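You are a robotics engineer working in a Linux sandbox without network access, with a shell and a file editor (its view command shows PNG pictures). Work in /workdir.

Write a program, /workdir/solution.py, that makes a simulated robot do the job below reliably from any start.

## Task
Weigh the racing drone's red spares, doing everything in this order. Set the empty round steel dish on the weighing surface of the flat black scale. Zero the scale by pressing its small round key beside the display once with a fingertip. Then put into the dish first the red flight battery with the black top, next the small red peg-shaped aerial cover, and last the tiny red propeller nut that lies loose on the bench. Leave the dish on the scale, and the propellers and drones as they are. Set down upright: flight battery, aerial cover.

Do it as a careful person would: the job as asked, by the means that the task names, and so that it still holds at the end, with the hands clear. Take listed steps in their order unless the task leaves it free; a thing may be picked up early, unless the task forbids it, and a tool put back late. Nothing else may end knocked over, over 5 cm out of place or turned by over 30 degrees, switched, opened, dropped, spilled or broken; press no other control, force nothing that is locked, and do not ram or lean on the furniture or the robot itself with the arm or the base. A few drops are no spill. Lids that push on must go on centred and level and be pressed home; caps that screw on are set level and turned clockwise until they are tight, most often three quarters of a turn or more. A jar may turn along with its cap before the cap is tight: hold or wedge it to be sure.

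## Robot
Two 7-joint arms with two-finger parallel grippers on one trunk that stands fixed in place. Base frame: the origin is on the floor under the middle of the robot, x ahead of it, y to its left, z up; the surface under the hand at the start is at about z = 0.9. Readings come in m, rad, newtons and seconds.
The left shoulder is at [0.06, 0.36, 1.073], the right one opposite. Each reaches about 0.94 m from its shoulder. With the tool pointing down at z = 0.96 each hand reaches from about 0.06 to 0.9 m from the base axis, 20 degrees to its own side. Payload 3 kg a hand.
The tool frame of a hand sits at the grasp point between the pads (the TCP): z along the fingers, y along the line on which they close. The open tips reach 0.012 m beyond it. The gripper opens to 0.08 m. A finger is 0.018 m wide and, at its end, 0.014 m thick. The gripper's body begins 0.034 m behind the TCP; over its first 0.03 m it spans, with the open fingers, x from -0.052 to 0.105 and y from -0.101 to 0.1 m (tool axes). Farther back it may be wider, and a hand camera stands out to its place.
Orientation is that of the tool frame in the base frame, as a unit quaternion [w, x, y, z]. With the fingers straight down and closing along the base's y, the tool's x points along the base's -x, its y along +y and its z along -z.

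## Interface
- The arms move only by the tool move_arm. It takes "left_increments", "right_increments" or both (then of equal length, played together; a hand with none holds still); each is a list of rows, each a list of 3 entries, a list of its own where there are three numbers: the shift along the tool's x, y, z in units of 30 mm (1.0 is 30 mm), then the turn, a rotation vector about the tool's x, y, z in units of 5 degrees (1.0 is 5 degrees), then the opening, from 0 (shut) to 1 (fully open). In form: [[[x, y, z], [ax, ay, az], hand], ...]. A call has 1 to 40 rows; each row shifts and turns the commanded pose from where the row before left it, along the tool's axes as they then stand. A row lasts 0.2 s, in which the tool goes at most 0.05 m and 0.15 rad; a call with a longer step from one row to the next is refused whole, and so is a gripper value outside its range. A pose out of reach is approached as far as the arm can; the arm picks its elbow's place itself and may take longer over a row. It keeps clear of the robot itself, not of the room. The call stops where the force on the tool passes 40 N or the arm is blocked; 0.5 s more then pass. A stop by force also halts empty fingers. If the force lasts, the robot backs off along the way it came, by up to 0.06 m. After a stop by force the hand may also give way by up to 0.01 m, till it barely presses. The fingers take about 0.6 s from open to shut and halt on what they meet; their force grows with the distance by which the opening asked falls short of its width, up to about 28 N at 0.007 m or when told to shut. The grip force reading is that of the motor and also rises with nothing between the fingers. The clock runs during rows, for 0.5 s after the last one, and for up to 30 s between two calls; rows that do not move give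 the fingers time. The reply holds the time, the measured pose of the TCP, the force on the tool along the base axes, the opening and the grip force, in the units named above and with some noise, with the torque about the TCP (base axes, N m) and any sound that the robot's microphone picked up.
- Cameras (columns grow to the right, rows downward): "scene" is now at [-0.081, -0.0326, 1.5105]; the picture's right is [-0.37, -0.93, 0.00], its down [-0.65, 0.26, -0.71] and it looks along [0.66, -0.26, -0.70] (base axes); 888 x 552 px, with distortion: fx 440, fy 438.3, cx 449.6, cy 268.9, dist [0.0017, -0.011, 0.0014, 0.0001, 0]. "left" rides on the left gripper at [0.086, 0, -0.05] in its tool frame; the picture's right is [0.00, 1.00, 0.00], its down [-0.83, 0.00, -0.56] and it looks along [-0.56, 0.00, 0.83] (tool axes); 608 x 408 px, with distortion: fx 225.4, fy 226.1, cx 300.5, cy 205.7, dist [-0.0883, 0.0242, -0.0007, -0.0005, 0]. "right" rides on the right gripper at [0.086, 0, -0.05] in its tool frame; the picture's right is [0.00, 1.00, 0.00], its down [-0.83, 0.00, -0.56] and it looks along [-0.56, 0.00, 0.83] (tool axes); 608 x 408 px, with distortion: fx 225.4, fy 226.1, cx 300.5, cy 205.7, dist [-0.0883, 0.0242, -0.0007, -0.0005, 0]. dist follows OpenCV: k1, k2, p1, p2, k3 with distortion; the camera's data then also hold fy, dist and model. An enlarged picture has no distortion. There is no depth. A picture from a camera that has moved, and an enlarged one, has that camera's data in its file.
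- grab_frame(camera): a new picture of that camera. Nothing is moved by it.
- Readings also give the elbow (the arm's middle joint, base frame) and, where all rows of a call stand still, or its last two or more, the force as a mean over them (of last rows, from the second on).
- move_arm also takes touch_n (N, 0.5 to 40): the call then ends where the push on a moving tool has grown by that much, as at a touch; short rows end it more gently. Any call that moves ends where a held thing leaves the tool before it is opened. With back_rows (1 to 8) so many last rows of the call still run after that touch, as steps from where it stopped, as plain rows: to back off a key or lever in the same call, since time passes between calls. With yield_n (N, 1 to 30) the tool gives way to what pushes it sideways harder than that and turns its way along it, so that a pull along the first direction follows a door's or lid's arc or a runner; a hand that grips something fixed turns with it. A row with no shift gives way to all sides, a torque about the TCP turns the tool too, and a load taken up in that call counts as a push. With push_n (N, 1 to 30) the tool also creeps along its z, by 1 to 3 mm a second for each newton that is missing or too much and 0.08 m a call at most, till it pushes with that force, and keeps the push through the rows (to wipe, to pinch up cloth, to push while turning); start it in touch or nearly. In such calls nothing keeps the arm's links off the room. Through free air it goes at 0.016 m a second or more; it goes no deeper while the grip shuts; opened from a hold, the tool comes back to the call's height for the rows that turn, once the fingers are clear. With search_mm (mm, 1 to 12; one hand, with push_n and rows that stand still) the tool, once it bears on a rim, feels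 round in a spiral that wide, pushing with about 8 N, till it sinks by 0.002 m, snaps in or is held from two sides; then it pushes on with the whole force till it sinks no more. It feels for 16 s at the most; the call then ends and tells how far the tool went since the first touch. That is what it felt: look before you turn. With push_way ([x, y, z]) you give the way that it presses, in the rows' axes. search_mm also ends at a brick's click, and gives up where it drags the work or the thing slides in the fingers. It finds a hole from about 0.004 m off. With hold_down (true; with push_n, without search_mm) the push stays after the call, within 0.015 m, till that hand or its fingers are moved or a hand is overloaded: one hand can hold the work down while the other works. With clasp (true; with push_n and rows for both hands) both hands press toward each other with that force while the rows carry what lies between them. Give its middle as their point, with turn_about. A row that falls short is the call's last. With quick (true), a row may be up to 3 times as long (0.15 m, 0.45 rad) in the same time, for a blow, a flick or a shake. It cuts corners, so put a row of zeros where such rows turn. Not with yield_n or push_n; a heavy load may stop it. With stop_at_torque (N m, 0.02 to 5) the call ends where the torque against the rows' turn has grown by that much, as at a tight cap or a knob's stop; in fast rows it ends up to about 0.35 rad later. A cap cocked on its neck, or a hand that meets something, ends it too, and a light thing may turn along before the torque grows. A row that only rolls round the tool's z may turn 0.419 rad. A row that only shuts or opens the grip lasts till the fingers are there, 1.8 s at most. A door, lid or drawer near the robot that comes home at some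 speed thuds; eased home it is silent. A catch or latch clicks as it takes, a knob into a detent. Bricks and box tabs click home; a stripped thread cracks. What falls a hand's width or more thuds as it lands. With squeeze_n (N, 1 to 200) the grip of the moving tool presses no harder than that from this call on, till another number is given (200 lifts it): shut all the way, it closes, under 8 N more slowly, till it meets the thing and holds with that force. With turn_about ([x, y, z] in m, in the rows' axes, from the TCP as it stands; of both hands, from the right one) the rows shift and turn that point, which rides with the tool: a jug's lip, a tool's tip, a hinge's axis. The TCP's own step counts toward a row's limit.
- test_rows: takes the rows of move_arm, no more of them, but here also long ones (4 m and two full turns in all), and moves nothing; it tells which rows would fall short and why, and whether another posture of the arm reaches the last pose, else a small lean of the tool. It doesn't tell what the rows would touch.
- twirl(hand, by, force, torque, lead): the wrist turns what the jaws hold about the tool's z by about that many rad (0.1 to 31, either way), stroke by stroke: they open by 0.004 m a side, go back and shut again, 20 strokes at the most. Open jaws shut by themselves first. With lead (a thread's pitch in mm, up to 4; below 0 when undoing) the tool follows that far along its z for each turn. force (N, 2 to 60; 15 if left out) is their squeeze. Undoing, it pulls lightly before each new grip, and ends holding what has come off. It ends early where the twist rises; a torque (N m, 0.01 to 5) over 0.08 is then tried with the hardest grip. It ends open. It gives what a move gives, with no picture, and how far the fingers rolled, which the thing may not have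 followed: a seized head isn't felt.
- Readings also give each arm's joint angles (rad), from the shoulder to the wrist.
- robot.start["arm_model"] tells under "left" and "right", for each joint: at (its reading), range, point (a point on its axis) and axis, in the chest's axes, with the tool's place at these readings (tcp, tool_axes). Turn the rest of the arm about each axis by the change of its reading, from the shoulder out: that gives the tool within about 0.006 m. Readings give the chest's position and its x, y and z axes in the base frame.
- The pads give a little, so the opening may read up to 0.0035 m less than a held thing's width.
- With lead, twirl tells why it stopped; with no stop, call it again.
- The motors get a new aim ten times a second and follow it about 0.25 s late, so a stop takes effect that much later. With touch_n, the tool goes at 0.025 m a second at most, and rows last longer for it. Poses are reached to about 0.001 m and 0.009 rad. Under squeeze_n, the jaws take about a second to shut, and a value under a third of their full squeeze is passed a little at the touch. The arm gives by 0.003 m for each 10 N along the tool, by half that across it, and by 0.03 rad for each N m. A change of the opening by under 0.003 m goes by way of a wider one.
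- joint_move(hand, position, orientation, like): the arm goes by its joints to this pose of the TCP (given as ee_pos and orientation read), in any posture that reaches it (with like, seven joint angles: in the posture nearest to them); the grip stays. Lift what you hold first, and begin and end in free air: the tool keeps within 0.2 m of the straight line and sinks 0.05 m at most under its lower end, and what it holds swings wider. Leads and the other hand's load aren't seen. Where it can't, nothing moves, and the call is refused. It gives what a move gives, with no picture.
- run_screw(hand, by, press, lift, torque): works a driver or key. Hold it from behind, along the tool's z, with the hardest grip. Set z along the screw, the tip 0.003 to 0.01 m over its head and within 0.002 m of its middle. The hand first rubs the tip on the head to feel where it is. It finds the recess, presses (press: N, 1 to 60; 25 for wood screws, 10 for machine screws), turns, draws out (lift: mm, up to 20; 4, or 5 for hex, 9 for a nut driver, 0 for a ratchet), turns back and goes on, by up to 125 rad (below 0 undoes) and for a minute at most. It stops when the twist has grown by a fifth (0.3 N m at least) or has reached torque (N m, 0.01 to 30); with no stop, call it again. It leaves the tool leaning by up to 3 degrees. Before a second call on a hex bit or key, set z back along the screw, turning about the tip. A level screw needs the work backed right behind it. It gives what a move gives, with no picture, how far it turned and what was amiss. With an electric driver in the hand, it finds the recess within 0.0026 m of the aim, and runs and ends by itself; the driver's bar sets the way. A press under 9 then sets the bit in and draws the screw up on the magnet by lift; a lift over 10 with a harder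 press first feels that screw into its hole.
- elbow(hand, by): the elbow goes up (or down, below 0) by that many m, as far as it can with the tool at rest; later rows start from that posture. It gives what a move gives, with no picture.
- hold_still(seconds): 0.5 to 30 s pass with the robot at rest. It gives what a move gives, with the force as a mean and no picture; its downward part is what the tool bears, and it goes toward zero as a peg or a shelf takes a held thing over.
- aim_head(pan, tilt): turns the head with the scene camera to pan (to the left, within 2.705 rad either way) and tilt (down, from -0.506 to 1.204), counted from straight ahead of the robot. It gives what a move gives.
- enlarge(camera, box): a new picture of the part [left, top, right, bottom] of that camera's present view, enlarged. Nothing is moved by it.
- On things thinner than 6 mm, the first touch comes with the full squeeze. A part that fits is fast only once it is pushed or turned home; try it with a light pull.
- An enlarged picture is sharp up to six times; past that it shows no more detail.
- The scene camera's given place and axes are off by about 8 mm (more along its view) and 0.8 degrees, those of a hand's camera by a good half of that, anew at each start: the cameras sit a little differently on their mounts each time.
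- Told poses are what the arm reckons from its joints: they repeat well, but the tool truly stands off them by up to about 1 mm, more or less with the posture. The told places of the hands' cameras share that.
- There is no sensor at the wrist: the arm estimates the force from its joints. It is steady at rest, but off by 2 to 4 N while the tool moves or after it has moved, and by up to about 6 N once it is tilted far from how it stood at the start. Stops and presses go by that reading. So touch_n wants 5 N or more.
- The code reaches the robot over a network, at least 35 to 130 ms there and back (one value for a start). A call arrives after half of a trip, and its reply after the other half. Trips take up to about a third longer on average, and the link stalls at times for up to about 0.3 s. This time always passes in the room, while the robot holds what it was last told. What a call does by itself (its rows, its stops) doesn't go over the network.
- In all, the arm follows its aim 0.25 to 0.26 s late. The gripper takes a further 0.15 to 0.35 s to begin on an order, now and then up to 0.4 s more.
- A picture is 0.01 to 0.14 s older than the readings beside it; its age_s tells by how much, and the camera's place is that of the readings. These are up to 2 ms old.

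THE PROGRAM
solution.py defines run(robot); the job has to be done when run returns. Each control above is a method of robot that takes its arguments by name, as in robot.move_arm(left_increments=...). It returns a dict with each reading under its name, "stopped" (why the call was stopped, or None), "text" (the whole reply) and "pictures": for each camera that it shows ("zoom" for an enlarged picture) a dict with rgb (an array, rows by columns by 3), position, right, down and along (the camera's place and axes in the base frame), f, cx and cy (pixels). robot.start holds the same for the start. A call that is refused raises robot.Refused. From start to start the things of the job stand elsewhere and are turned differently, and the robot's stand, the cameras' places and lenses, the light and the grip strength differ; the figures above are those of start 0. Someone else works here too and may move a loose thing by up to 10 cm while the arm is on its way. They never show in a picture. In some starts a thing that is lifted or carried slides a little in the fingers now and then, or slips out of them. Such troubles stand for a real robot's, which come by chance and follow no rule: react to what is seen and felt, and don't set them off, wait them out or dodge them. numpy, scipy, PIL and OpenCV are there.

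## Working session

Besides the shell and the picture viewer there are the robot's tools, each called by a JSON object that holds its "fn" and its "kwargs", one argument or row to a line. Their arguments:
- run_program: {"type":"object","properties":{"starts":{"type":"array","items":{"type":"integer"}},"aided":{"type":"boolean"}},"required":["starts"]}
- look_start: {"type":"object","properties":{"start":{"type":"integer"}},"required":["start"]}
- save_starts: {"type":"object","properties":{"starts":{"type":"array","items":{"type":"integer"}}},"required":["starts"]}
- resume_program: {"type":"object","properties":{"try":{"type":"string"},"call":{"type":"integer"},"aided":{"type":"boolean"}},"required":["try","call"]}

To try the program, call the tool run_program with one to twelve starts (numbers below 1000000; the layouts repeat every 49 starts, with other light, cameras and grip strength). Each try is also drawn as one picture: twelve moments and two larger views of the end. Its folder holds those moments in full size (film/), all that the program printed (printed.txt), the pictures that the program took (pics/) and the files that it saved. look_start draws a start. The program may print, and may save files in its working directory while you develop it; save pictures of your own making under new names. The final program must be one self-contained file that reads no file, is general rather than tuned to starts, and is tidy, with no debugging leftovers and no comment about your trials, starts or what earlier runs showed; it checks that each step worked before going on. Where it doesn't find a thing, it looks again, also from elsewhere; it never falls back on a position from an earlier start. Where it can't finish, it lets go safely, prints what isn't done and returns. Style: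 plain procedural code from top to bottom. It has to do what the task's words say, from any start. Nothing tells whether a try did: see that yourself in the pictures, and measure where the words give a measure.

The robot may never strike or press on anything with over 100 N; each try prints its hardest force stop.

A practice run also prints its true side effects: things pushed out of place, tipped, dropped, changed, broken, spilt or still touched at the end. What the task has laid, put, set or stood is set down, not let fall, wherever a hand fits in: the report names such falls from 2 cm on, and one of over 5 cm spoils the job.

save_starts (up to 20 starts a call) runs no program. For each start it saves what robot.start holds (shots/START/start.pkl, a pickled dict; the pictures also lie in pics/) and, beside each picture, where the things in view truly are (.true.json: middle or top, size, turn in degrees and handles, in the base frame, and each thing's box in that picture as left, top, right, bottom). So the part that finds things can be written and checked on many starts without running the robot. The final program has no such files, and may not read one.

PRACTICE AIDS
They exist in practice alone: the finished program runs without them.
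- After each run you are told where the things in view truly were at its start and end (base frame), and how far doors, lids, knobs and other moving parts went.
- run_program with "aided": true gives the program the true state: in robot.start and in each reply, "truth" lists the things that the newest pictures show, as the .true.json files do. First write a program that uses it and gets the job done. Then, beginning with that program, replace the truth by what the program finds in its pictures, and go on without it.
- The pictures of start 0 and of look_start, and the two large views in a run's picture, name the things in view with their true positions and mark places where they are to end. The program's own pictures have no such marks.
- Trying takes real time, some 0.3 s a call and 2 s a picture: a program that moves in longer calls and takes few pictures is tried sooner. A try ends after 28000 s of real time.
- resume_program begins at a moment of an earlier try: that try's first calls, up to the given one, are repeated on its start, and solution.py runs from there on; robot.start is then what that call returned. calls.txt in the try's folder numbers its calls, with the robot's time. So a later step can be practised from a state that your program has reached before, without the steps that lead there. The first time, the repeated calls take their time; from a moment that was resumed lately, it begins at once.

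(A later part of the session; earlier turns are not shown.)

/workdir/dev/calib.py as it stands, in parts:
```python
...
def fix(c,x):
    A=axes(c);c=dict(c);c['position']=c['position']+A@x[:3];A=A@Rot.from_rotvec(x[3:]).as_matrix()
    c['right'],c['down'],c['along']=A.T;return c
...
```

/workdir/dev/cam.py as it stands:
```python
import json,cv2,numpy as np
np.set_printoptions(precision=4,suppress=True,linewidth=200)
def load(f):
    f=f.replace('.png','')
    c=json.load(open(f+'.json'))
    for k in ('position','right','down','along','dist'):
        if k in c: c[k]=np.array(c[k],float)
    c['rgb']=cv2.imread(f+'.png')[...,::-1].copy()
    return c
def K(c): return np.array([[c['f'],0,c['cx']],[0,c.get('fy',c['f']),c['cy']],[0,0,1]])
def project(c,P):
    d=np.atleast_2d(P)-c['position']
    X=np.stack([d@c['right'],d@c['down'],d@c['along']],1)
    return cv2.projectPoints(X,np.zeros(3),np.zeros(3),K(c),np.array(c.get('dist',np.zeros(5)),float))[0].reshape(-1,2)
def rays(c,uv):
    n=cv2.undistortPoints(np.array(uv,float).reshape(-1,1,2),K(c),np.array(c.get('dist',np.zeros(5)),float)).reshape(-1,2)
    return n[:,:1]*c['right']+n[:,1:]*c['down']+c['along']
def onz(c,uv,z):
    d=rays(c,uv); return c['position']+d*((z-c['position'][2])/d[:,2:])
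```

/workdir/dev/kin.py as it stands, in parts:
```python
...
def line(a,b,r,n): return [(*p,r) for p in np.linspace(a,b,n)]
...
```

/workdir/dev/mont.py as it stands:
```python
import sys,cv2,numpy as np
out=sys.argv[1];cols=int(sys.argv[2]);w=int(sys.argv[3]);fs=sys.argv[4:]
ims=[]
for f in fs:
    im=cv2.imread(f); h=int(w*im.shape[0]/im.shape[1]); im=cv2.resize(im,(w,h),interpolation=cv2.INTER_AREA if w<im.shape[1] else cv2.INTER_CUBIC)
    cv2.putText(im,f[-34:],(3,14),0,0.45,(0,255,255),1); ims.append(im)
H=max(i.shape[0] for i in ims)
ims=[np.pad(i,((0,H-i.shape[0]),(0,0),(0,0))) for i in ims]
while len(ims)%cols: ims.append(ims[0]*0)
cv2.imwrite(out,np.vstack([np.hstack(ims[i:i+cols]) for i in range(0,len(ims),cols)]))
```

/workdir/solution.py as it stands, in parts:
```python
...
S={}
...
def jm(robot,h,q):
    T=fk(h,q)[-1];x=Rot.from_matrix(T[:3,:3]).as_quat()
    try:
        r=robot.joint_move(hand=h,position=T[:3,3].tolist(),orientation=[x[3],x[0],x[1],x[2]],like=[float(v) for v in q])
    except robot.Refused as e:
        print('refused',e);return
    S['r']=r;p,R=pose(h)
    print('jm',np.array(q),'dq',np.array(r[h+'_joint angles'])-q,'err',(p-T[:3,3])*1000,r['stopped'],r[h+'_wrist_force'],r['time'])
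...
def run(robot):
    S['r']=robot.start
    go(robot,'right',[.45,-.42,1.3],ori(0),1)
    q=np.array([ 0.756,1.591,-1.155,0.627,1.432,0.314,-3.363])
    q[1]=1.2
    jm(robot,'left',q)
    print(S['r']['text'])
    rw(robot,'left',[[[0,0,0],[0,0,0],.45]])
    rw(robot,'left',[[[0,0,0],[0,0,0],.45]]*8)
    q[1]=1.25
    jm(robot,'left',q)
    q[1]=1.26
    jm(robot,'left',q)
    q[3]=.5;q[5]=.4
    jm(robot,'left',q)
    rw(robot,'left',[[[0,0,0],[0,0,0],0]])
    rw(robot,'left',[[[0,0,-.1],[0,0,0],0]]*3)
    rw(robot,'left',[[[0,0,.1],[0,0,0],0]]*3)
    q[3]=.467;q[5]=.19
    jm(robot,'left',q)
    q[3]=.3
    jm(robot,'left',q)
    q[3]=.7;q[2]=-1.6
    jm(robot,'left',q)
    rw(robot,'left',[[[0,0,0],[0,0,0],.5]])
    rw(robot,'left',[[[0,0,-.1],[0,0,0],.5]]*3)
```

{"fn": "run_program", "kwargs": {
  "starts": [12],
  "aided": true
}}

```text
start 12: the program ran to its end; ended at 12 s after 15 calls; force stops 0; side effects: none; picture: runs/007_start12/film.png
truly, at the start (base frame, m): steel parts dish middle [0.47, -0.22, 0.921], turned -90.0 degrees; kitchen scale pan top [0.432, 0.06, 0.918], turned 90.0 degrees; kitchen scale tare button middle [0.524, 0.109, 0.919], slid to -0.0 (shut 0.0, open 0.002); flight battery middle [0.598, -0.185, 0.939], turned -156.0 degrees; dish top [0.47, -0.22, 0.914], turned -90.0 degrees; aerial cover middle [0.927, 0.024, 0.914], turned -90.0 degrees; propeller nut middle [0.477, -0.076, 0.903], turned -90.0 degrees; propeller nut middle [0.389, -0.342, 0.993], turned -90.0 degrees; propeller nut middle [0.521, 0.202, 1.072], turned -90.0 degrees; large anticlockwise propeller middle [0.372, -0.353, 0.986], turned -150.0 degrees; propeller nut middle [0.599, -0.325, 0.993], turned -90.0 degrees;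 large clockwise propeller middle [0.617, -0.333, 0.986], turned -22.0 degrees; survey drone front right motor middle [0.389, -0.342, 0.976], turned to 0.0 degrees (shut 0.0, open 360.0); research drone rear right motor middle [0.521, 0.202, 1.054], turned to -0.0 degrees (shut 0.0, open 360.0); survey drone front left motor middle [0.599, -0.325, 0.976], turned to 0.0 degrees (shut 0.0, open 360.0); survey drone middle [0.511, -0.478, 1.004], turned -90.0 degrees
truly, at the end (base frame, m): steel parts dish middle [0.47, -0.22, 0.921], turned -90.0 degrees; kitchen scale pan top [0.432, 0.06, 0.918], turned 90.0 degrees; kitchen scale tare button middle [0.524, 0.109, 0.919], slid to -0.0 (shut 0.0, open 0.002); flight battery middle [0.598, -0.185, 0.939], turned -156.0 degrees; dish top [0.47, -0.22, 0.914], turned -90.0 degrees; aerial cover middle [0.927, 0.024, 0.914], turned -90.0 degrees; propeller nut middle [0.477, -0.076, 0.903], turned -90.0 degrees; propeller nut middle [0.521, 0.202, 1.072], turned -90.0 degrees; research drone rear right motor middle [0.521, 0.202, 1.054], turned to -0.0 degrees (shut 0.0, open 360.0); propeller nut middle [0.35, 0.283, 1.072], turned -90.0 degrees; propeller nut middle [0.389, -0.342, 0.993], turned -90.0 degrees; large anticlockwise propeller middle [0.372, -0.353, 0.986], turned -150.0 degrees; research drone front right motor middle [0.35, 0.283, 1.054], turned to -0.0 degrees (shut 0.0, open 360.0); survey drone middle [0.511, -0.478, 1.004], turned -90.0 degrees; survey drone front right motor middle [0.389, -0.342, 0.976], turned to 0.0 degrees (shut 0.0, open 360.0); kitchen scale middle [0.45, 0.06, 0.909], turned 90.0 degrees
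truly, parts that move: kitchen scale tare button slides from 0 (shut) to 2 (open) mm: -0 at the start, -0 to -0 on the way, -0 at the end; survey drone front right motor turns from 0 (shut) to 360 (open) degrees: 0 at the start, 0 to 0 on the way, 0 at the end; research drone rear right motor turns from 0 (shut) to 360 (open) degrees: -0 at the start, -0 to -0 on the way, -0 at the end; survey drone front left motor turns from 0 (shut) to 360 (open) degrees: 0 at the start, 0 to 0 on the way, 0 at the end; research drone front right motor turns from 0 (shut) to 360 (open) degrees: -0 at the start, -0 to -0 on the way, -0 at the end
go right [ 0.45 -0.42  1.3 ] err mm [0.1 0.  0.5] deg 0.20 None F [0.9, 0.1, 0.6] gap 0.08 0.1 q [-0.019, -0.471, -0.098, 1.953, -0.042, 1.658, -0.106] t 1.8 []
refused it found no way there; nothing moved
time: 1.8
left_ee_pos: [0.5354, 0.0883, 1.2403]
left_orientation: [0.0, 0.0, 1.0, 0.0]
left_wrist_force: [-0.3, -0.2, -0.2]
left_torque: [-0.04, -0.14, 0.01]
left_finger_gap: 0.08
left_gripper_force: 0.0
left_joint angles: [0.435, -0.037, 0.082, 1.677, 0.003, 1.501, 0.517]
left_elbow: [0.121, 0.324, 1.3921]
right_ee_pos: [0.4501, -0.42, 1.3005]
right_orientation: [0.001, 0.001, 1.0, 0.001]
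right_wrist_force: [0.9, 0.1, 0.6]
right_torque: [0.28, 0.15, -0.1]
right_finger_gap: 0.08
right_gripper_force: 0.1
right_joint angles: [-0.019, -0.471, -0.098, 1.953, -0.042, 1.658, -0.106]
right_elbow: [-0.011, -0.3669, 1.3921]
right joints allow a turn about the tool's z of: [3.665, -5.061]
chest position: [0.0, -0.0001, 1.073]
chest axes: [[1.0, 0.0, -0.0001], [0.0, 1.0, 0.0], [0.0001, 0.0, 1.0]]
head pan, tilt: [0.145, 0.721]
rows [0.435, -0.037, 0.082, 1.677, 0.003, 1.501, 0.517] [0.5353, 0.0883, 1.2403] [0.121, 0.324, 1.3921] None [0.1, 0.3, 0.0] 0.0357 3.3
rows [0.435, -0.037, 0.082, 1.677, 0.003, 1.501, 0.517] [0.5353, 0.0883, 1.2403] [0.121, 0.324, 1.3921] None [0.2, 0.3, -0.1] 0.0357 5.5
refused it found no way there; nothing moved
refused it found no way there; nothing moved
refused it found no way there; nothing moved
rows [0.435, -0.037, 0.082, 1.677, 0.003, 1.501, 0.517] [0.5353, 0.0883, 1.2403] [0.121, 0.324, 1.3921] None [0.1, 0.1, -0.1] 0.0 7.1
rows [0.435, -0.033, 0.084, 1.651, 0.002, 1.524, 0.517] [0.5353, 0.0885, 1.249] [0.122, 0.324, 1.3921] None [0.3, 0.2, -0.7] 0.0 8.3
rows [0.433, -0.037, 0.084, 1.677, 0.003, 1.501, 0.517] [0.5355, 0.0883, 1.2404] [0.121, 0.3241, 1.392] None [-0.3, -0.2, -0.2] 0.0 9.6
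refused it found no way there; nothing moved
refused it found no way there; nothing moved
refused it found no way there; nothing moved
rows [0.433, -0.037, 0.084, 1.677, 0.003, 1.501, 0.517] [0.5355, 0.0883, 1.2404] [0.121, 0.3241, 1.392] None [-0.3, 0.0, 0.0] 0.0399 11.1
rows [0.433, -0.033, 0.084, 1.651, 0.002, 1.524, 0.517] [0.5354, 0.0886, 1.2488] [0.1219, 0.324, 1.3919] None [-0.8, 0.7, -1.0] 0.0399 12.3
```

```bash
cd /workdir; cat $(ls -d runs/* | tail -1)/printed.txt
```

```text
go right [ 0.45 -0.42  1.3 ] err mm [0.1 0.  0.5] deg 0.20 None F [0.9, 0.1, 0.6] gap 0.08 0.1 q [-0.019, -0.471, -0.098, 1.953, -0.042, 1.658, -0.106] t 1.8 []
refused it found no way there; nothing moved
time: 1.8
left_ee_pos: [0.5354, 0.0883, 1.2403]
left_orientation: [0.0, 0.0, 1.0, 0.0]
left_wrist_force: [-0.3, -0.2, -0.2]
left_torque: [-0.04, -0.14, 0.01]
left_finger_gap: 0.08
left_gripper_force: 0.0
left_joint angles: [0.435, -0.037, 0.082, 1.677, 0.003, 1.501, 0.517]
left_elbow: [0.121, 0.324, 1.3921]
right_ee_pos: [0.4501, -0.42, 1.3005]
right_orientation: [0.001, 0.001, 1.0, 0.001]
right_wrist_force: [0.9, 0.1, 0.6]
right_torque: [0.28, 0.15, -0.1]
right_finger_gap: 0.08
right_gripper_force: 0.1
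right_joint angles: [-0.019, -0.471, -0.098, 1.953, -0.042, 1.658, -0.106]
right_elbow: [-0.011, -0.3669, 1.3921]
right joints allow a turn about the tool's z of: [3.665, -5.061]
chest position: [0.0, -0.0001, 1.073]
chest axes: [[1.0, 0.0, -0.0001], [0.0, 1.0, 0.0], [0.0001, 0.0, 1.0]]
head pan, tilt: [0.145, 0.721]
rows [0.435, -0.037, 0.082, 1.677, 0.003, 1.501, 0.517] [0.5353, 0.0883, 1.2403] [0.121, 0.324, 1.3921] None [0.1, 0.3, 0.0] 0.0357 3.3
rows [0.435, -0.037, 0.082, 1.677, 0.003, 1.501, 0.517] [0.5353, 0.0883, 1.2403] [0.121, 0.324, 1.3921] None [0.2, 0.3, -0.1] 0.0357 5.5
refused it found no way there; nothing moved
refused it found no way there; nothing moved
refused it found no way there; nothing moved
rows [0.435, -0.037, 0.082, 1.677, 0.003, 1.501, 0.517] [0.5353, 0.0883, 1.2403] [0.121, 0.324, 1.3921] None [0.1, 0.1, -0.1] 0.0 7.1
rows [0.435, -0.033, 0.084, 1.651, 0.002, 1.524, 0.517] [0.5353, 0.0885, 1.249] [0.122, 0.324, 1.3921] None [0.3, 0.2, -0.7] 0.0 8.3
rows [0.433, -0.037, 0.084, 1.677, 0.003, 1.501, 0.517] [0.5355, 0.0883, 1.2404] [0.121, 0.3241, 1.392] None [-0.3, -0.2, -0.2] 0.0 9.6
refused it found no way there; nothing moved
refused it found no way there; nothing moved
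refused it found no way there; nothing moved
rows [0.433, -0.037, 0.084, 1.677, 0.003, 1.501, 0.517] [0.5355, 0.0883, 1.2404] [0.121, 0.3241, 1.392] None [-0.3, 0.0, 0.0] 0.0399 11.1
rows [0.433, -0.033, 0.084, 1.651, 0.002, 1.524, 0.517] [0.5354, 0.0886, 1.2488] [0.1219, 0.324, 1.3919] None [-0.8, 0.7, -1.0] 0.0399 12.3
```

```bash
cd /workdir; python3 - <<'E'
s=open('solution.py').read()
s=s.replace("""    jm(robot,'left',q)
    print(S['r']['text'])""","""    q0=np.array(S['r']['left_joint angles'])
    for t in np.linspace(.125,1,8): jm(robot,'left',q0+(q-q0)*t)""")
open('solution.py','w').write(s)
E
```

```text
(no output)
```

{"fn": "run_program", "kwargs": {
  "starts": [12],
  "aided": true
}}

```text
start 12: the program ran to its end; ended at 30 s after 22 calls; force stops 0; side effects: none; picture: runs/008_start12/film.png
truly, at the start (base frame, m): steel parts dish middle [0.47, -0.22, 0.921], turned -90.0 degrees; kitchen scale pan top [0.432, 0.06, 0.918], turned 90.0 degrees; kitchen scale tare button middle [0.524, 0.109, 0.919], slid to -0.0 (shut 0.0, open 0.002); flight battery middle [0.598, -0.185, 0.939], turned -156.0 degrees; dish top [0.47, -0.22, 0.914], turned -90.0 degrees; aerial cover middle [0.927, 0.024, 0.914], turned -90.0 degrees; propeller nut middle [0.477, -0.076, 0.903], turned -90.0 degrees; propeller nut middle [0.389, -0.342, 0.993], turned -90.0 degrees; propeller nut middle [0.521, 0.202, 1.072], turned -90.0 degrees; large anticlockwise propeller middle [0.372, -0.353, 0.986], turned -150.0 degrees; propeller nut middle [0.599, -0.325, 0.993], turned -90.0 degrees; large clockwise propeller middle [0.617, -0.333, 0.986], turned -22.0 degrees; survey drone front right motor middle [0.389, -0.342, 0.976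], turned to 0.0 degrees (shut 0.0, open 360.0); research drone rear right motor middle [0.521, 0.202, 1.054], turned to -0.0 degrees (shut 0.0, open 360.0); survey drone front left motor middle [0.599, -0.325, 0.976], turned to 0.0 degrees (shut 0.0, open 360.0); survey drone middle [0.511, -0.478, 1.004], turned -90.0 degrees
truly, at the end (base frame, m): steel parts dish middle [0.47, -0.22, 0.921], turned -90.0 degrees; kitchen scale pan top [0.432, 0.06, 0.918], turned 90.0 degrees; kitchen scale tare button middle [0.524, 0.109, 0.919], slid to -0.0 (shut 0.0, open 0.002); flight battery middle [0.598, -0.185, 0.939], turned -156.0 degrees; dish top [0.47, -0.22, 0.914], turned -90.0 degrees; aerial cover middle [0.927, 0.024, 0.914], turned -90.0 degrees; propeller nut middle [0.477, -0.076, 0.903], turned -90.0 degrees; propeller nut middle [0.389, -0.342, 0.993], turned -90.0 degrees; large anticlockwise propeller middle [0.372, -0.353, 0.986], turned -150.0 degrees; survey drone middle [0.511, -0.478, 1.004], turned -90.0 degrees; survey drone front right motor middle [0.389, -0.342, 0.976], turned to 0.0 degrees (shut 0.0, open 360.0); propeller nut middle [0.599, -0.325, 0.993], turned -90.0 degrees; large clockwise propeller middle [0.617, -0.333, 0.986], turned -22.0 degrees; propeller nut middle [0.398, -0.612, 0.993], turned -90.0 degrees; survey drone front left motor middle [0.599, -0.325, 0.976], turned to 0.0 degrees (shut 0.0, open 360.0); large clockwise propeller middle [0.414, -0.6, 0.986], turned 40.0 degrees
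truly, parts that move: kitchen scale tare button slides from 0 (shut) to 2 (open) mm: -0 at the start, -0 to -0 on the way, -0 at the end; survey drone front right motor turns from 0 (shut) to 360 (open) degrees: 0 at the start, 0 to 0 on the way, 0 at the end; research drone rear right motor turns from 0 (shut) to 360 (open) degrees: -0 at the start, -0 to -0 on the way, -0 at the end; survey drone front left motor turns from 0 (shut) to 360 (open) degrees: 0 at the start, 0 to 0 on the way, 0 at the end; research drone front right motor turns from 0 (shut) to 360 (open) degrees: -0 at the start, -0 to -0 on the way, -0 at the end; second research drone front right motor turns from 0 (shut) to 360 (open) degrees: -0 at the start, -0 to -0 on the way, -0 at the end; far racing drone front left motor turns from 0 (shut) to 360 (open) degrees: -0 at the start, -0 to -0 on the way, -0 at the end; second research drone rear right motor turns from 0 (shut) to 360 (open) degrees: -0 at the start, -0 to -0 on the way, -0 at the end
-0.4, -0.4] 9.1
jm [ 0.6758  0.8907 -0.8458  0.8895  1.0747  0.6108 -2.393 ] dq [-0.0278 -0.0217  0.0708  0.0005 -0.0677 -0.0188  0.012 ] err [ 0.1833 -0.6338 -0.1396] None [1.7, -0.4, 0.2] 10.6
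jm [ 0.7159  1.0454 -1.0004  0.7582  1.2534  0.4624 -2.878 ] dq [-0.0039 -0.0084  0.0264  0.0028 -0.0314 -0.0124  0.005 ] err [-0.2064 -0.8697  0.0731] None [1.8, -1.0, 0.3] 12.1
jm [ 0.756  1.2   -1.155  0.627  1.432  0.314 -3.363] dq [-0.004 -0.025  0.073  0.012 -0.058 -0.026 -0.014] err [-0.6983 -0.3931 -0.0565] None [2.3, -0.9, 0.2] 13.6
rows [0.75, 1.178, -1.087, 0.635, 1.365, 0.291, -3.362] [0.9143, 0.0302, 1.2609] [0.3341, 0.204, 1.159] None [2.6, -1.9, -0.3] 0.0357 15.2
rows [0.75, 1.178, -1.087, 0.635, 1.365, 0.291, -3.362] [0.9144, 0.0302, 1.2608] [0.3342, 0.2041, 1.1582] None [2.2, -1.8, -0.2] 0.0357 17.4
jm [ 0.756  1.25  -1.155  0.627  1.432  0.314 -3.363] dq [-0.011 -0.028  0.09   0.008 -0.093 -0.031  0.005] err [-0.2769  0.3382  0.2499] None [0.1, 0.0, -0.2] 18.3
jm [ 0.756  1.26  -1.155  0.627  1.432  0.314 -3.363] dq [-0.012 -0.031  0.094  0.007 -0.1   -0.026  0.01 ] err [-0.1061  0.3087  0.3183] None [1.8, -1.6, 0.4] 19.1
jm [ 0.756  1.26  -1.155  0.5    1.432  0.4   -3.363] dq [-0.009 -0.04   0.139  0.02  -0.144 -0.035  0.003] err [-0.0904  0.1619 -0.5177] None [2.2, -1.0, -0.2] 20.1
rows [0.747, 1.22, -1.014, 0.518, 1.288, 0.365, -3.362] [0.8929, -0.046, 1.2293] [0.336, 0.1999, 1.1399] None [2.6, -1.7, -0.4] 0.0 21.4
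rows [0.836, 1.134, -0.967, 0.693, 1.351, 0.328, -3.513] [0.8858, -0.0416, 1.2311] [0.316, 0.1792, 1.164] None [2.2, -0.8, 0.1] 0.0 22.6
rows [0.752, 1.213, -1.007, 0.532, 1.288, 0.361, -3.37] [0.8926, -0.0452, 1.2295] [0.3351, 0.198, 1.1418] None [0.9, -1.4, 0.6] 0.0 23.8
jm [ 0.756  1.26  -1.155  0.467  1.432  0.19  -3.363] dq [-0.009 -0.038  0.144  0.015 -0.149 -0.031  0.005] err [-1.1608 -0.8466  1.6803] None [0.3, -2.8, 1.6] 24.9
jm [ 0.756  1.26  -1.155  0.3    1.432  0.19  -3.363] dq [-0.007 -0.016  0.099  0.    -0.111 -0.012  0.017] err [-0.3207 -0.6364  0.9042] None [2.4, -1.2, 1.2] 26.0
jm [ 0.756  1.26  -1.6    0.7    1.432  0.19  -3.363] dq [ 0.001 -0.057  0.136  0.01  -0.139 -0.043 -0.004] err [-0.1599  0.8324  0.2478] None [1.4, -1.7, 1.3] 27.6
rows [0.759, 1.208, -1.475, 0.712, 1.285, 0.148, -3.342] [0.9011, 0.1192, 1.3842] [0.333, 0.214, 1.178] None [1.9, -2.2, 0.9] 0.0399 28.8
rows [0.831, 1.169, -1.424, 0.806, 1.332, 0.112, -3.466] [0.8924, 0.1193, 1.3829] [0.3198, 0.1972, 1.1852] None [2.2, -1.5, 1.0] 0.0399 30.0
```

```bash
cd /workdir; cat > /tmp/t.py <<'E'
import sys;sys.path.insert(0,'dev')
from calib import *
x=np.load('tmp/cal12_right.npz')['x']
def top(c,z,ctr,half,n=500,grid=.01,yaw=0):
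    t=np.linspace(half,-half,n);X,Y=np.meshgrid(t,t,indexing='ij');a=np.radians(yaw)
    P=np.stack([ctr[0]+X*np.cos(a)-Y*np.sin(a),ctr[1]+X*np.sin(a)+Y*np.cos(a),X*0+z],-1).reshape(-1,3)
    im=cv2.remap(c['rgb'][...,::-1],project(c,P).reshape(n,n,2).astype(np.float32),None,cv2.INTER_CUBIC);im=(255*(im/255.)**.7).astype(np.uint8)
    o=im.copy()
    for v in np.arange(-20,21)*grid:
        u=int(round((half-v)/(2*half)*(n-1)));col=(0,255,255) if v==0 else (0,255,0)
        cv2.line(o,(u,0),(u,n),col,1);cv2.line(o,(0,u),(n,u),col,1)
    return cv2.addWeighted(im,.7,o,.3,0)
L=lambda n:fix(load('runs/004_start12/pics/'+n),x)
ims=[top(L('019_zoom'),.942,(.47,-.22),.085),top(L('019_zoom'),.903,(.47,-.22),.085),top(L('019_zoom'),.914,(.47,-.22),.085),top(L('017_zoom'),.975,(.598,-.185),.04,yaw=-156),top(L('021_right'),.918,(.452,.06),.11),top(L('018_zoom'),.902,(.477,-.076),.012,grid=.002)]
cv2.imwrite('tmp/a.png',np.vstack([np.hstack(ims[:3]),np.hstack(ims[3:])]))
E
python3 /tmp/t.py
```

```text
(no output)
```

View /workdir/tmp/a.png

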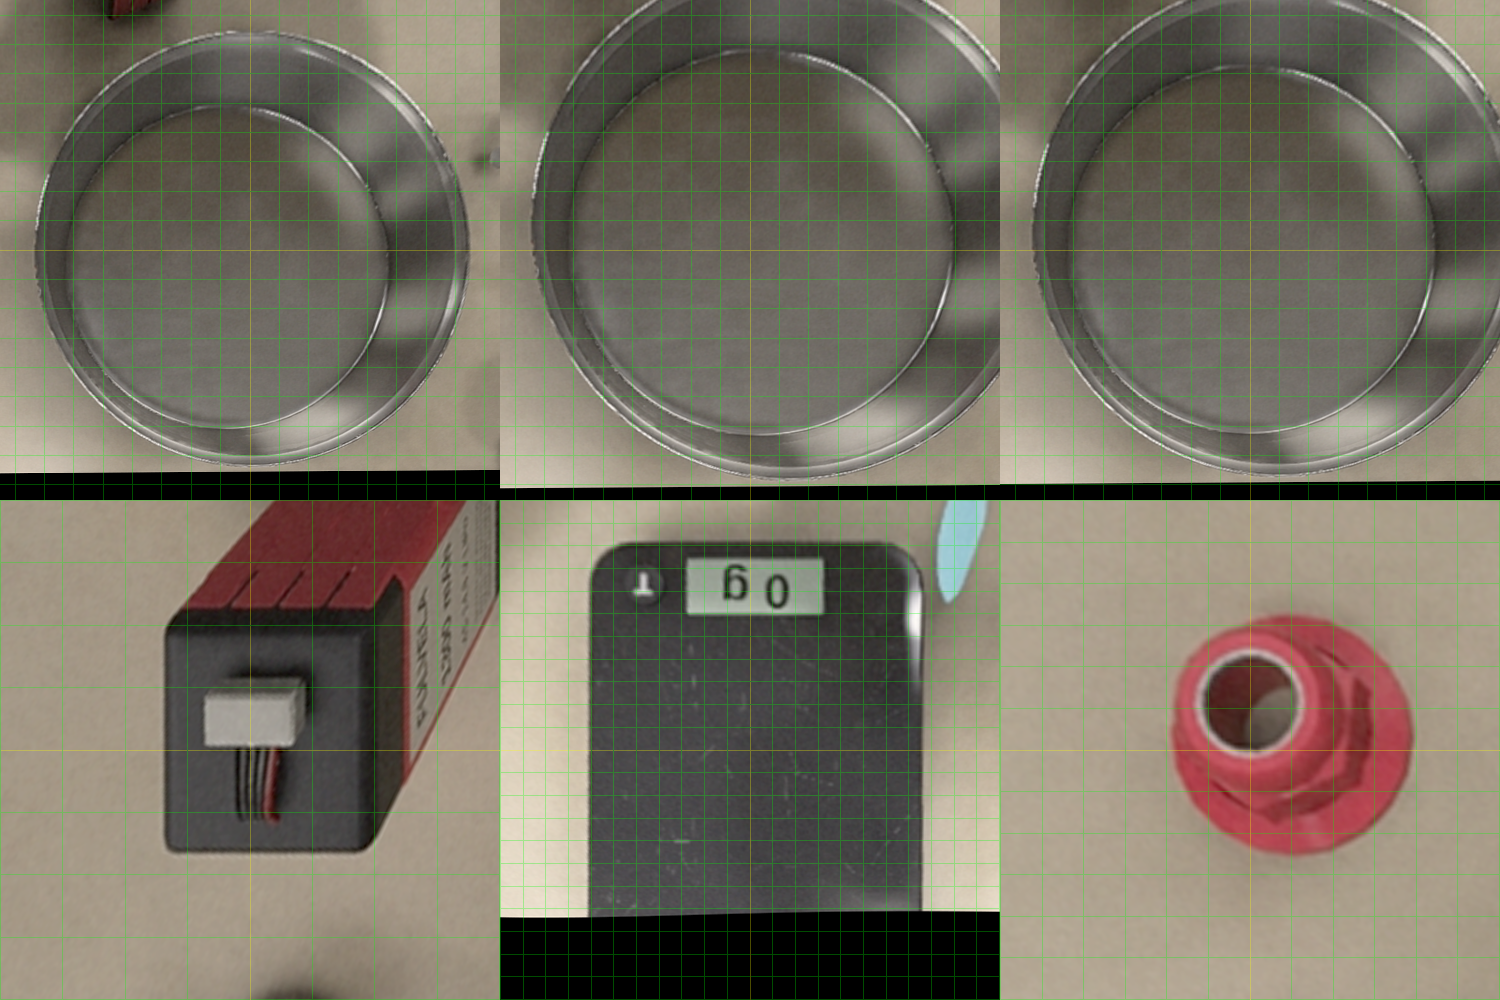

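```bash
cd /workdir; cat > dev/lib1.py <<'E'
import numpy as np, cv2
from scipy.spatial.transform import Rotation as Rot
np.set_printoptions(precision=4,suppress=True,linewidth=200)
S={'g':{'left':1,'right':1}}
DOWN=np.diag([-1.,1,-1])
def pose(h):
    r=S['r']; q=r[h+'_orientation']
    return np.array(r[h+'_ee_pos']),Rot.from_quat([q[1],q[2],q[3],q[0]]).as_matrix()
def ori(a): return Rot.from_euler('ZXY',[a[0],a[2],-a[1]],degrees=True).as_matrix()@DOWN
def angles(h):
    y,b,t=Rot.from_matrix(pose(h)[1]@DOWN).as_euler('ZXY',degrees=True);m=70 if h=='right' else -70
    return np.array([(y-m+180)%360-180+m,-t,b])
def show(tag,h):
    r=S['r'];print(tag,h,pose(h)[0],np.round(angles(h),1),r['stopped'],'F',r[h+'_wrist_force'],'gap',r[h+'_finger_gap'],r[h+'_gripper_force'],'q',r[h+'_joint angles'],'t',r['time'],[l for l in r['text'].split('\n') if not l.startswith(('left','right','time','chest','head'))])
def go(h,p,a=None,g=None,step=.03,**kw):
    p0,R=pose(h);a0=angles(h);p=np.array(p,float);a=a0 if a is None else np.array(a,float)
    if g is not None:S['g'][h]=g/.08
    n=int(max(1,np.ceil(np.linalg.norm(p-p0)/step),np.ceil(abs(a-a0).sum()/7)));rows=[]
    for i in range(n):
        R1=ori(a0+(a-a0)*(i+1)/n)
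        rows.append([(R.T@(p-p0)/n/.03).tolist(),(Rot.from_matrix(R.T@R1).as_rotvec(degrees=True)/5).tolist(),S['g'][h]]);R=R1
    for i in range(0,n,40):
        S['r']=S['robot'].move_arm(**{h+'_increments':rows[i:i+40]},**kw)
        if S['r']['stopped']:break
    show('go e=%s'%np.round((pose(h)[0]-p)*1000,1),h)
def grip(h,g,**kw):
    S['g'][h]=g/.08
    S['r']=S['robot'].move_arm(**{h+'_increments':[[[0,0,0],[0,0,0],g/.08]]*2},**kw);show('grip',h)
def truth(*names,cam='scene'):
    r=S['robot'].grab_frame(camera=cam);T={}
    for t in r['truth']:
        n=t['name']
        if n=='propeller nut' and t['centre'][2]>.92 and (t['centre'][2]>.96 or t['centre'][0]>.6): continue
        T.setdefault(n,t)
    for n in names: print('   TRUE',n,{k:v for k,v in T.get(n,{}).items() if k in('centre','yaw','tilt','foot_top_z','now')})
    return T
def zoom(P,k=4):
    c=S['robot'].grab_frame(camera='scene')['pictures']['scene'];d=P-c['position'];u=c['cx']+c['f']*(d@c['right'])/(d@c['along']);v=c['cy']+c['f']*(d@c['down'])/(d@c['along'])
    S['robot'].enlarge(camera='scene',box=[int(u-444/k),int(v-276/k),int(u+444/k),int(v+276/k)])
E
sed -n '6,19p' dev/kin.py >> dev/lib1.py
cat dev/lib1.py > solution.py; cat >> solution.py <<'E'
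def run(robot):
    S['r']=robot.start;S['robot']=robot;h='right';Z=np.array([0,0,1.])
    S['r']=robot.aim_head(pan=0,tilt=.75)
    go('left',[.45,.4,1.35],(0,0,0))
    T=truth();C=lambda n:np.array(T[n].get('centre',T[n].get('top')))
    pan=C('kitchen scale pan');key=C('kitchen scale tare button');d=C('steel parts dish');D='steel parts dish'
    off=np.array([0,.069,0]);g=np.r_[d[:2],.932]+off;a=(0,0,-15)
    go(h,g+.1*Z,a,.03);truth(D);ax=ori(a)[:,2]
    go(h,g-.03*ax,a);go(h,g,a,touch_n=8);grip(h,0);truth(D)
    go(h,g+.04*Z,a,step=.01);truth(D);zoom(g)
    p=np.r_[pan[:2],.95]+off
    go(h,p+.02*Z,a,step=.02);truth(D);go(h,p-.006*Z,a,step=.003,touch_n=5);truth(D);grip(h,.03);go(h,p-.04*ax,a);go(h,p+.1*Z,a);truth(D);zoom(pan)
    a=(100,0,0)
    go(h,key+[0,-.03,.14],a,0);go(h,key+.03*Z,a);zoom(pan);go(h,key+.006*Z,a,step=.002,touch_n=6);truth('kitchen scale tare button');go(h,key+.1*Z,a);zoom(pan)
    B='flight battery';T=truth(B);b=C(B);y=(T[B]['yaw']+45)%180-45;a=(y,0,0)
    go(h,b+.12*Z,a,.07);T=truth(B,cam=h);b=C(B);g=np.r_[b[:2],.956];go(h,g+.05*Z,a);go(h,g,a,touch_n=8);grip(h,0);truth(B,cam=h)
    go(h,g+.08*Z,a);p=np.r_[pan[:2]+[0,-.03],.956+.032];a=(90,0,0);go(h,p+.05*Z,a);truth(B,cam=h);go(h,p+.015*Z,a);go(h,p-.02*Z,a,step=.003,touch_n=5);grip(h,.06);go(h,p+.12*Z,a);T=truth(B,D,'aerial cover');zoom(pan)
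    A='aerial cover';c=np.r_[pan[:2]+[.495,-.036],.92];a=(200,-22,0)
    go(h,[.6,-.1,1.1],a,.036);go(h,c+.08*Z,a);truth(A,cam=h);go(h,c+.03*Z,a);go(h,c,a,touch_n=8);truth(A,cam=h);grip(h,0);truth(A,cam=h);go(h,c+.1*Z,a);truth(A,cam=h)
    a=(180,-22,0);p=np.r_[pan[:2]+[-.025,.02],.952]
    go(h,p+.12*Z,a);truth(A,cam=h)
E
```

```text
(no output)
```

{"fn": "run_program", "kwargs": {
  "starts": [4],
  "aided": true
}}

```text
start 4: the program ran to its end; ended at 72 s after 61 calls; force stops 0; side effects: pack tipped; aerial mount is still touched; picture: runs/009_start4/film.png
truly, at the start (base frame, m): steel parts dish middle [0.37, -0.22, 0.921], turned -90.0 degrees; kitchen scale pan top [0.332, 0.06, 0.918], turned 90.0 degrees; kitchen scale tare button middle [0.424, 0.109, 0.919], slid to -0.0 (shut 0.0, open 0.002); flight battery middle [0.535, -0.259, 0.939], turned 69.0 degrees; dish top [0.37, -0.22, 0.914], turned -90.0 degrees; aerial cover middle [0.827, 0.024, 0.914], turned -90.0 degrees; propeller nut middle [0.377, -0.076, 0.903], turned -90.0 degrees; propeller nut middle [0.421, 0.199, 1.072], turned -90.0 degrees; propeller nut middle [0.499, -0.325, 0.993], turned -90.0 degrees; large clockwise propeller middle [0.517, -0.333, 0.986], turned -22.0 degrees; research drone rear right motor middle [0.421, 0.199, 1.054], turned to -0.0 degrees (shut 0.0, open 360.0); survey drone front left motor middle [0.499, -0.325, 0.976], turned to 0.0 degrees (shut 0.0, open 360.0); propeller nut middle [0.813, -0.208, 0.936], turned -90.0 degrees; sensor frame middle [0.715, -0.593, 0.953], turned -90.0 degrees; propeller nut middle [0.637, -0.159, 0.936], turned -90.0 degrees; far racing drone rear right motor middle [0.813, -0.208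, 0.919], turned to -0.0 degrees (shut 0.0, open 360.0)
truly, at the end (base frame, m): steel parts dish middle [0.333, 0.063, 0.939], turned -89.0 degrees; kitchen scale pan top [0.332, 0.06, 0.918], turned 90.0 degrees; kitchen scale tare button middle [0.424, 0.109, 0.919], slid to -0.0 (shut 0.0, open 0.002); flight battery middle [0.525, -0.14, 0.919], turned 36.0 degrees; dish top [0.333, 0.063, 0.932], turned -89.0 degrees; aerial cover middle [0.306, 0.079, 1.065], turned -110.0 degrees; propeller nut middle [0.377, -0.076, 0.903], turned -90.0 degrees; kitchen scale middle [0.35, 0.06, 0.909], turned 90.0 degrees; propeller nut middle [0.421, 0.199, 1.072], turned -90.0 degrees; research drone rear right motor middle [0.421, 0.199, 1.054], turned to -0.0 degrees (shut 0.0, open 360.0); propeller nut middle [0.251, 0.282, 1.072], turned -90.0 degrees; research drone front right motor middle [0.251, 0.282, 1.054], turned to 0.0 degrees (shut 0.0, open 360.0); medium clockwise propeller middle [0.506, -0.034, 0.904], turned 44.0 degrees; research drone middle [0.4, 0.355, 1.032], turned -90.0 degrees; propeller nut middle [0.546, 0.419, 1.072], turned -90.0 degrees; propeller nut middle [0.383, 0.51, 1.072], turned -90.0 degrees
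truly, parts that move: kitchen scale tare button slides from 0 (shut) to 2 (open) mm: -0 at the start, -0 to 1.6 on the way, -0 at the end; research drone rear right motor turns from 0 (shut) to 360 (open) degrees: -0 at the start, -0 to -0 on the way, -0 at the end; survey drone front left motor turns from 0 (shut) to 360 (open) degrees: 0 at the start, -18.6 to 20.5 on the way, -18.6 at the end; far racing drone rear right motor turns from 0 (shut) to 360 (open) degrees: -0 at the start, -0 to -0 on the way, -0 at the end; research drone rear left motor turns from 0 (shut) to 360 (open) degrees: 0 at the start, 0 to 0 on the way, 0 at the end; survey drone front right motor turns from 0 (shut) to 360 (open) degrees: 0 at the start, 0 to 0 on the way, 0 at the end; far racing drone front right motor turns from 0 (shut) to 360 (open) degrees: -0 at the start, -0 to -0 on the way, -0 at the end; research drone front right motor turns from 0 (shut) to 360 (open) degrees: 0 at the start, 0 to 0 on the way, 0 at the end
0.7, -1.8] gap 0.0 30.2 q [0.269, -0.089, 0.693, 2.442, 0.075, 0.766, -0.667] t 51.0 []
grip right [0.3328 0.0294 0.9679] [90.1 -0.  -0.3] None F [-1.2, 0.7, -1.8] gap 0.0597 0.0 q [0.269, -0.089, 0.693, 2.442, 0.075, 0.764, -0.667] t 52.6 []
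go e=[-0.1 -1.   1. ] right [0.3319 0.029  1.109 ] [89.6  0.2  0. ] None F [-1.2, 1.1, -1.0] gap 0.0597 0.1 q [0.304, -0.305, 0.604, 2.243, 0.19, 1.157, -0.756] t 54.1 []
   TRUE flight battery {'centre': [0.525, -0.14, 0.919], 'yaw': 36.0, 'tilt': 90, 'foot_top_z': [0.9, 0.939]}
   TRUE steel parts dish {'centre': [0.333, 0.063, 0.939], 'yaw': -89.0, 'tilt': 0, 'foot_top_z': [0.918, 0.96]}
   TRUE aerial cover {'centre': [0.827, 0.024, 0.914], 'yaw': -90.0, 'tilt': 0, 'foot_top_z': [0.9, 0.929]}
go e=[ 0.9  0.8 -0.5] right [ 0.6009 -0.0992  1.0995] [200.3 -21.9  -0.1] None F [-1.3, 0.1, -1.1] gap 0.0357 0.0 q [0.211, -0.033, 0.241, 2.159, -0.047, 0.634, -3.009] t 58.9 []
go e=[-0.1 -0.9  0.1] right [0.8269 0.0231 1.0001] [200.1 -21.9  -0.1] None F [-1.3, 0.0, 0.4] gap 0.0357 0.0 q [0.368, 0.979, 0.204, 0.871, -0.257, 0.93, -2.927] t 61.5 []
   TRUE aerial cover {'centre': [0.827, 0.024, 0.914], 'yaw': -90.0, 'tilt': 0, 'foot_top_z': [0.9, 0.929]}
go e=[ 0.5  1.  -0.3] right [0.8275 0.025  0.9497] [199.6 -22.3   0.1] None F [-0.8, -0.7, -0.1] gap 0.0357 0.1 q [0.37, 1.023, 0.192, 0.925, -0.276, 0.829, -2.894] t 62.6 []
go e=[ 0.4 -0.7 -0.6] right [0.8274 0.0233 0.9194] [200.1 -21.8  -0. ] None F [-0.9, -0.3, 0.2] gap 0.0357 0.0 q [0.365, 1.059, 0.194, 0.932, -0.281, 0.791, -2.901] t 64.3 []
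   TRUE aerial cover {'centre': [0.827, 0.024, 0.914], 'yaw': -90.0, 'tilt': 0, 'foot_top_z': [0.9, 0.929]}
grip right [0.8273 0.0233 0.9192] [200.1 -21.8  -0. ] None F [-0.8, 0.0, -0.2] gap 0.0224 39.7 q [0.365, 1.059, 0.194, 0.932, -0.281, 0.791, -2.901] t 65.8 []
   TRUE aerial cover {'centre': [0.827, 0.023, 0.915], 'yaw': -90.0, 'tilt': 1, 'foot_top_z': [0.9, 0.929]}
go e=[-0.4  0.9  0. ] right [0.8266 0.0249 1.02  ] [200.1 -21.7  -0. ] None F [0.2, 0.5, -1.1] gap 0.0224 40.1 q [0.368, 0.977, 0.22, 0.822, -0.267, 0.984, -2.927] t 67.4 []
   TRUE aerial cover {'centre': [0.826, 0.024, 1.016], 'yaw': -90.0, 'tilt': 1, 'foot_top_z': [1.002, 1.031]}
go e=[ 0.  -1.6 -3.1] right [0.307  0.0784 1.0689] [180.2 -22.5   0. ] None F [-1.0, -1.1, 0.5] gap 0.0223 39.8 q [0.686, -0.222, 0.449, 2.363, -0.351, 0.838, -1.798] t 71.7 []
   TRUE aerial cover {'centre': [0.306, 0.079, 1.065], 'yaw': -110.0, 'tilt': 1, 'foot_top_z': [1.05, 1.08]}
```

```bash
cd /workdir; cat $(ls -d runs/* | tail -1)/printed.txt | sed 's/ q \[[^]]*\]//' | head -56
```

```text
go e=[ 0.3 -0.4  0.5] left [0.4503 0.3996 1.3505] [-0.2  0.3 -0.3] None F [-0.7, -2.0, 1.6] gap 0.08 0.0 t 4.2 []
go e=[-1.3  0.   0. ] right [ 0.3687 -0.151   1.032 ] [  0.1   0.2 -15.1] None F [-0.1, -0.5, 0.6] gap 0.0295 0.1 t 7.6 []
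   TRUE steel parts dish {'centre': [0.37, -0.22, 0.921], 'yaw': -90.0, 'tilt': 0, 'foot_top_z': [0.9, 0.942]}
go e=[ 0.7 -0.2  0. ] right [ 0.3707 -0.1434  0.961 ] [  0.1  -0.1 -15.1] None F [-0.7, 0.3, 0.4] gap 0.0295 0.0 t 8.9 []
go e=[ 0.2  0.4 -0.3] right [ 0.3702 -0.1506  0.9317] [ -0.3  -0.1 -14.9] None F [-0.6, -0.4, 0.9] gap 0.0295 0.1 t 10.7 []
grip right [ 0.3697 -0.1512  0.9335] [ -0.6  -0.  -16. ] None F [-1.6, -3.1, 4.3] gap 0.0052 39.7 t 12.1 []
   TRUE steel parts dish {'centre': [0.37, -0.219, 0.921], 'yaw': -90.0, 'tilt': 1, 'foot_top_z': [0.9, 0.943]}
go e=[ 0.  -0.4 -1.7] right [ 0.37   -0.1514  0.9703] [  0.5  -0.1 -13.7] None F [-1.3, 0.3, -1.8] gap 0.0046 40.0 t 13.6 []
   TRUE steel parts dish {'centre': [0.372, -0.218, 0.952], 'yaw': -88.0, 'tilt': 6, 'foot_top_z': [0.923, 0.981]}
go e=[ 1.   0.  -0.7] right [0.333  0.129  0.9693] [  0.2   0.1 -14.9] None F [-0.8, -0.2, -4.0] gap 0.0046 40.0 t 17.5 []
   TRUE steel parts dish {'centre': [0.334, 0.062, 0.952], 'yaw': -89.0, 'tilt': 5, 'foot_top_z': [0.924, 0.979]}
go e=[ 0.6  1.1 14.5] right [0.3326 0.1301 0.9585] [ -0.2   0.3 -15.6] stopped in row 7 (right hand): the force on the tool changed by as much as was asked; the commanded pose now lies on the row's line, as far along as the tool got F [-0.1, -0.6, -2.4] gap 0.0046 40.2 t 19.5 ["stopped in row 7 (right hand): the force on the tool changed by as much as was asked; the commanded pose now lies on the row's line, as far along as the tool got"]
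   TRUE steel parts dish {'centre': [0.333, 0.062, 0.942], 'yaw': -89.0, 'tilt': 4, 'foot_top_z': [0.916, 0.968]}
grip right [0.3323 0.1288 0.9581] [ -0.1   0.3 -15.1] None F [-0.2, -1.4, 0.0] gap 0.0296 0.1 t 21.1 []
go e=[ 0.   0.  -0.3] right [0.332  0.1394 0.9883] [ -0.1  -0.3 -15.1] None F [-1.1, -0.7, 0.0] gap 0.0296 0.1 t 22.0 []
go e=[0.6 0.9 0.9] right [0.3326 0.1299 1.0509] [ -0.1  -0.2 -14.9] None F [0.1, 0.8, -0.2] gap 0.0296 0.0 t 23.2 []
   TRUE steel parts dish {'centre': [0.333, 0.063, 0.939], 'yaw': -89.0, 'tilt': 0, 'foot_top_z': [0.918, 0.96]}
go e=[ 0.1 -0.1 -0.8] right [0.4241 0.0789 1.0582] [100.3   0.1  -0.1] None F [-1.1, 0.1, 0.4] gap 0.0 31.1 t 27.5 []
go e=[ 0.  -0.1  0.4] right [0.424  0.1089 0.9494] [100.1  -0.4  -0.2] None F [-0.4, 0.3, 0.8] gap 0.0 31.2 t 28.9 []
go e=[ 0.4 -0.4  6.8] right [0.4244 0.1086 0.9318] [99.7  0.1  0.2] stopped in row 12 (right hand): the force on the tool changed by as much as was asked; the commanded pose now lies on the row's line, as far along as the tool got F [0.1, -0.2, 2.3] gap 0.0 30.7 t 32.2 ['heard: click', "stopped in row 12 (right hand): the force on the tool changed by as much as was asked; the commanded pose now lies on the row's line, as far along as the tool got"]
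   TRUE kitchen scale tare button {'centre': [0.424, 0.109, 0.918], 'now': 0.0015}
go e=[-0.6  0.  -0.4] right [0.4234 0.109  1.0186] [100.3  -0.   -0.3] None F [-1.4, 0.5, -1.1] gap 0.0 30.9 t 33.5 []
   TRUE flight battery {'centre': [0.535, -0.259, 0.939], 'yaw': 69.0, 'tilt': 0, 'foot_top_z': [0.9, 0.979]}
go e=[-1.7 -0.7  0.2] right [ 0.5333 -0.2597  1.0592] [68.6  0.2  0.3] None F [0.0, -0.1, -1.2] gap 0.0702 0.1 t 37.0 []
   TRUE flight battery {'centre': [0.535, -0.259, 0.939], 'yaw': 69.0, 'tilt': 0, 'foot_top_z': [0.9, 0.979]}
go e=[ 0.3  0.  -0.2] right [ 0.5353 -0.259   1.0058] [69.1 -0.4  0. ] None F [-0.3, -0.2, 0.9] gap 0.0702 0.0 t 38.1 []
go e=[0.7 1.  2.5] right [ 0.5357 -0.258   0.9585] [69. -0.  0.] None F [0.8, 3.0, 5.3] gap 0.0701 0.1 t 40.7 []
grip right [ 0.5356 -0.2584  0.9574] [68.9  0.2  0.1] None F [-0.6, 0.6, 4.5] gap 0.0348 39.6 t 42.6 []
   TRUE flight battery {'centre': [0.533, -0.257, 0.94], 'yaw': 69.0, 'tilt': 0, 'foot_top_z': [0.9, 0.979]}
go e=[-0.4 -0.4 -1.5] right [ 0.5346 -0.2594  1.0345] [69.3 -0.1 -0.1] None F [-0.4, 0.9, -1.9] gap 0.0348 39.8 t 43.9 []
go e=[ 103.9 -148.4   -2.6] right [ 0.4359 -0.1184  1.0354] [79.3 -0.  -0.4] stopped in row 8 (right hand): the held thing left the tool; the commanded pose is now the measured one F [-0.8, 1.0, 0.3] gap 0.0 29.4 t 45.9 ['stopped in row 8 (right hand): the held thing left the tool; the commanded pose is now the measured one']
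   TRUE flight battery {'centre': [0.525, -0.14, 0.919], 'yaw': 36.0, 'tilt': 90, 'foot_top_z': [0.9, 0.939]}
go e=[ 0.4  0.  -0.2] right [0.3324 0.03   1.0028] [90.2 -0.1  0.2] None F [-0.4, -0.1, 0.2] gap 0.0 29.8 t 48.0 []
go e=[ 0.8 -0.5  0. ] right [0.3328 0.0295 0.968 ] [90.1 -0.  -0.3] None F [-1.0, 0.7, -1.8] gap 0.0 30.2 t 51.0 []
grip right [0.3328 0.0294 0.9679] [90.1 -0.  -0.3] None F [-1.2, 0.7, -1.8] gap 0.0597 0.0 t 52.6 []
go e=[-0.1 -1.   1. ] right [0.3319 0.029  1.109 ] [89.6  0.2  0. ] None F [-1.2, 1.1, -1.0] gap 0.0597 0.1 t 54.1 []
   TRUE flight battery {'centre': [0.525, -0.14, 0.919], 'yaw': 36.0, 'tilt': 90, 'foot_top_z': [0.9, 0.939]}
   TRUE steel parts dish {'centre': [0.333, 0.063, 0.939], 'yaw': -89.0, 'tilt': 0, 'foot_top_z': [0.918, 0.96]}
   TRUE aerial cover {'centre': [0.827, 0.024, 0.914], 'yaw': -90.0, 'tilt': 0, 'foot_top_z': [0.9, 0.929]}
go e=[ 0.9  0.8 -0.5] right [ 0.6009 -0.0992  1.0995] [200.3 -21.9  -0.1] None F [-1.3, 0.1, -1.1] gap 0.0357 0.0 t 58.9 []
go e=[-0.1 -0.9  0.1] right [0.8269 0.0231 1.0001] [200.1 -21.9  -0.1] None F [-1.3, 0.0, 0.4] gap 0.0357 0.0 t 61.5 []
   TRUE aerial cover {'centre': [0.827, 0.024, 0.914], 'yaw': -90.0, 'tilt': 0, 'foot_top_z': [0.9, 0.929]}
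go e=[ 0.5  1.  -0.3] right [0.8275 0.025  0.9497] [199.6 -22.3   0.1] None F [-0.8, -0.7, -0.1] gap 0.0357 0.1 t 62.6 []
go e=[ 0.4 -0.7 -0.6] right [0.8274 0.0233 0.9194] [200.1 -21.8  -0. ] None F [-0.9, -0.3, 0.2] gap 0.0357 0.0 t 64.3 []
   TRUE aerial cover {'centre': [0.827, 0.024, 0.914], 'yaw': -90.0, 'tilt': 0, 'foot_top_z': [0.9, 0.929]}
grip right [0.8273 0.0233 0.9192] [200.1 -21.8  -0. ] None F [-0.8, 0.0, -0.2] gap 0.0224 39.7 t 65.8 []
   TRUE aerial cover {'centre': [0.827, 0.023, 0.915], 'yaw': -90.0, 'tilt': 1, 'foot_top_z': [0.9, 0.929]}
go e=[-0.4  0.9  0. ] right [0.8266 0.0249 1.02  ] [200.1 -21.7  -0. ] None F [0.2, 0.5, -1.1] gap 0.0224 40.1 t 67.4 []
   TRUE aerial cover {'centre': [0.826, 0.024, 1.016], 'yaw': -90.0, 'tilt': 1, 'foot_top_z': [1.002, 1.031]}
go e=[ 0.  -1.6 -3.1] right [0.307  0.0784 1.0689] [180.2 -22.5   0. ] None F [-1.0, -1.1, 0.5] gap 0.0223 39.8 t 71.7 []
   TRUE aerial cover {'centre': [0.306, 0.079, 1.065], 'yaw': -110.0, 'tilt': 1, 'foot_top_z': [1.05, 1.08]}
```

```bash
cd /workdir; P=runs/009_start4/pics; ls $P/*.png | xargs -n1 basename | tr '\n' ' '; python3 dev/mont.py tmp/a.png 3 620 $(ls $P/*zoom.png) $(ls $P/*right.png | sed -n '3p;7p')
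```

```text
000_left.png 000_right.png 000_scene.png 003_scene.png 005_scene.png 009_scene.png 011_scene.png 012_scene.png 013_zoom.png 015_scene.png 017_scene.png 021_scene.png 022_scene.png 023_zoom.png 027_scene.png 028_zoom.png 030_scene.png 032_scene.png 033_zoom.png 034_scene.png 036_right.png 041_right.png 045_right.png 051_scene.png 052_scene.png 053_zoom.png 057_right.png 060_right.png 062_right.png 065_right.png 067_right.png 
```

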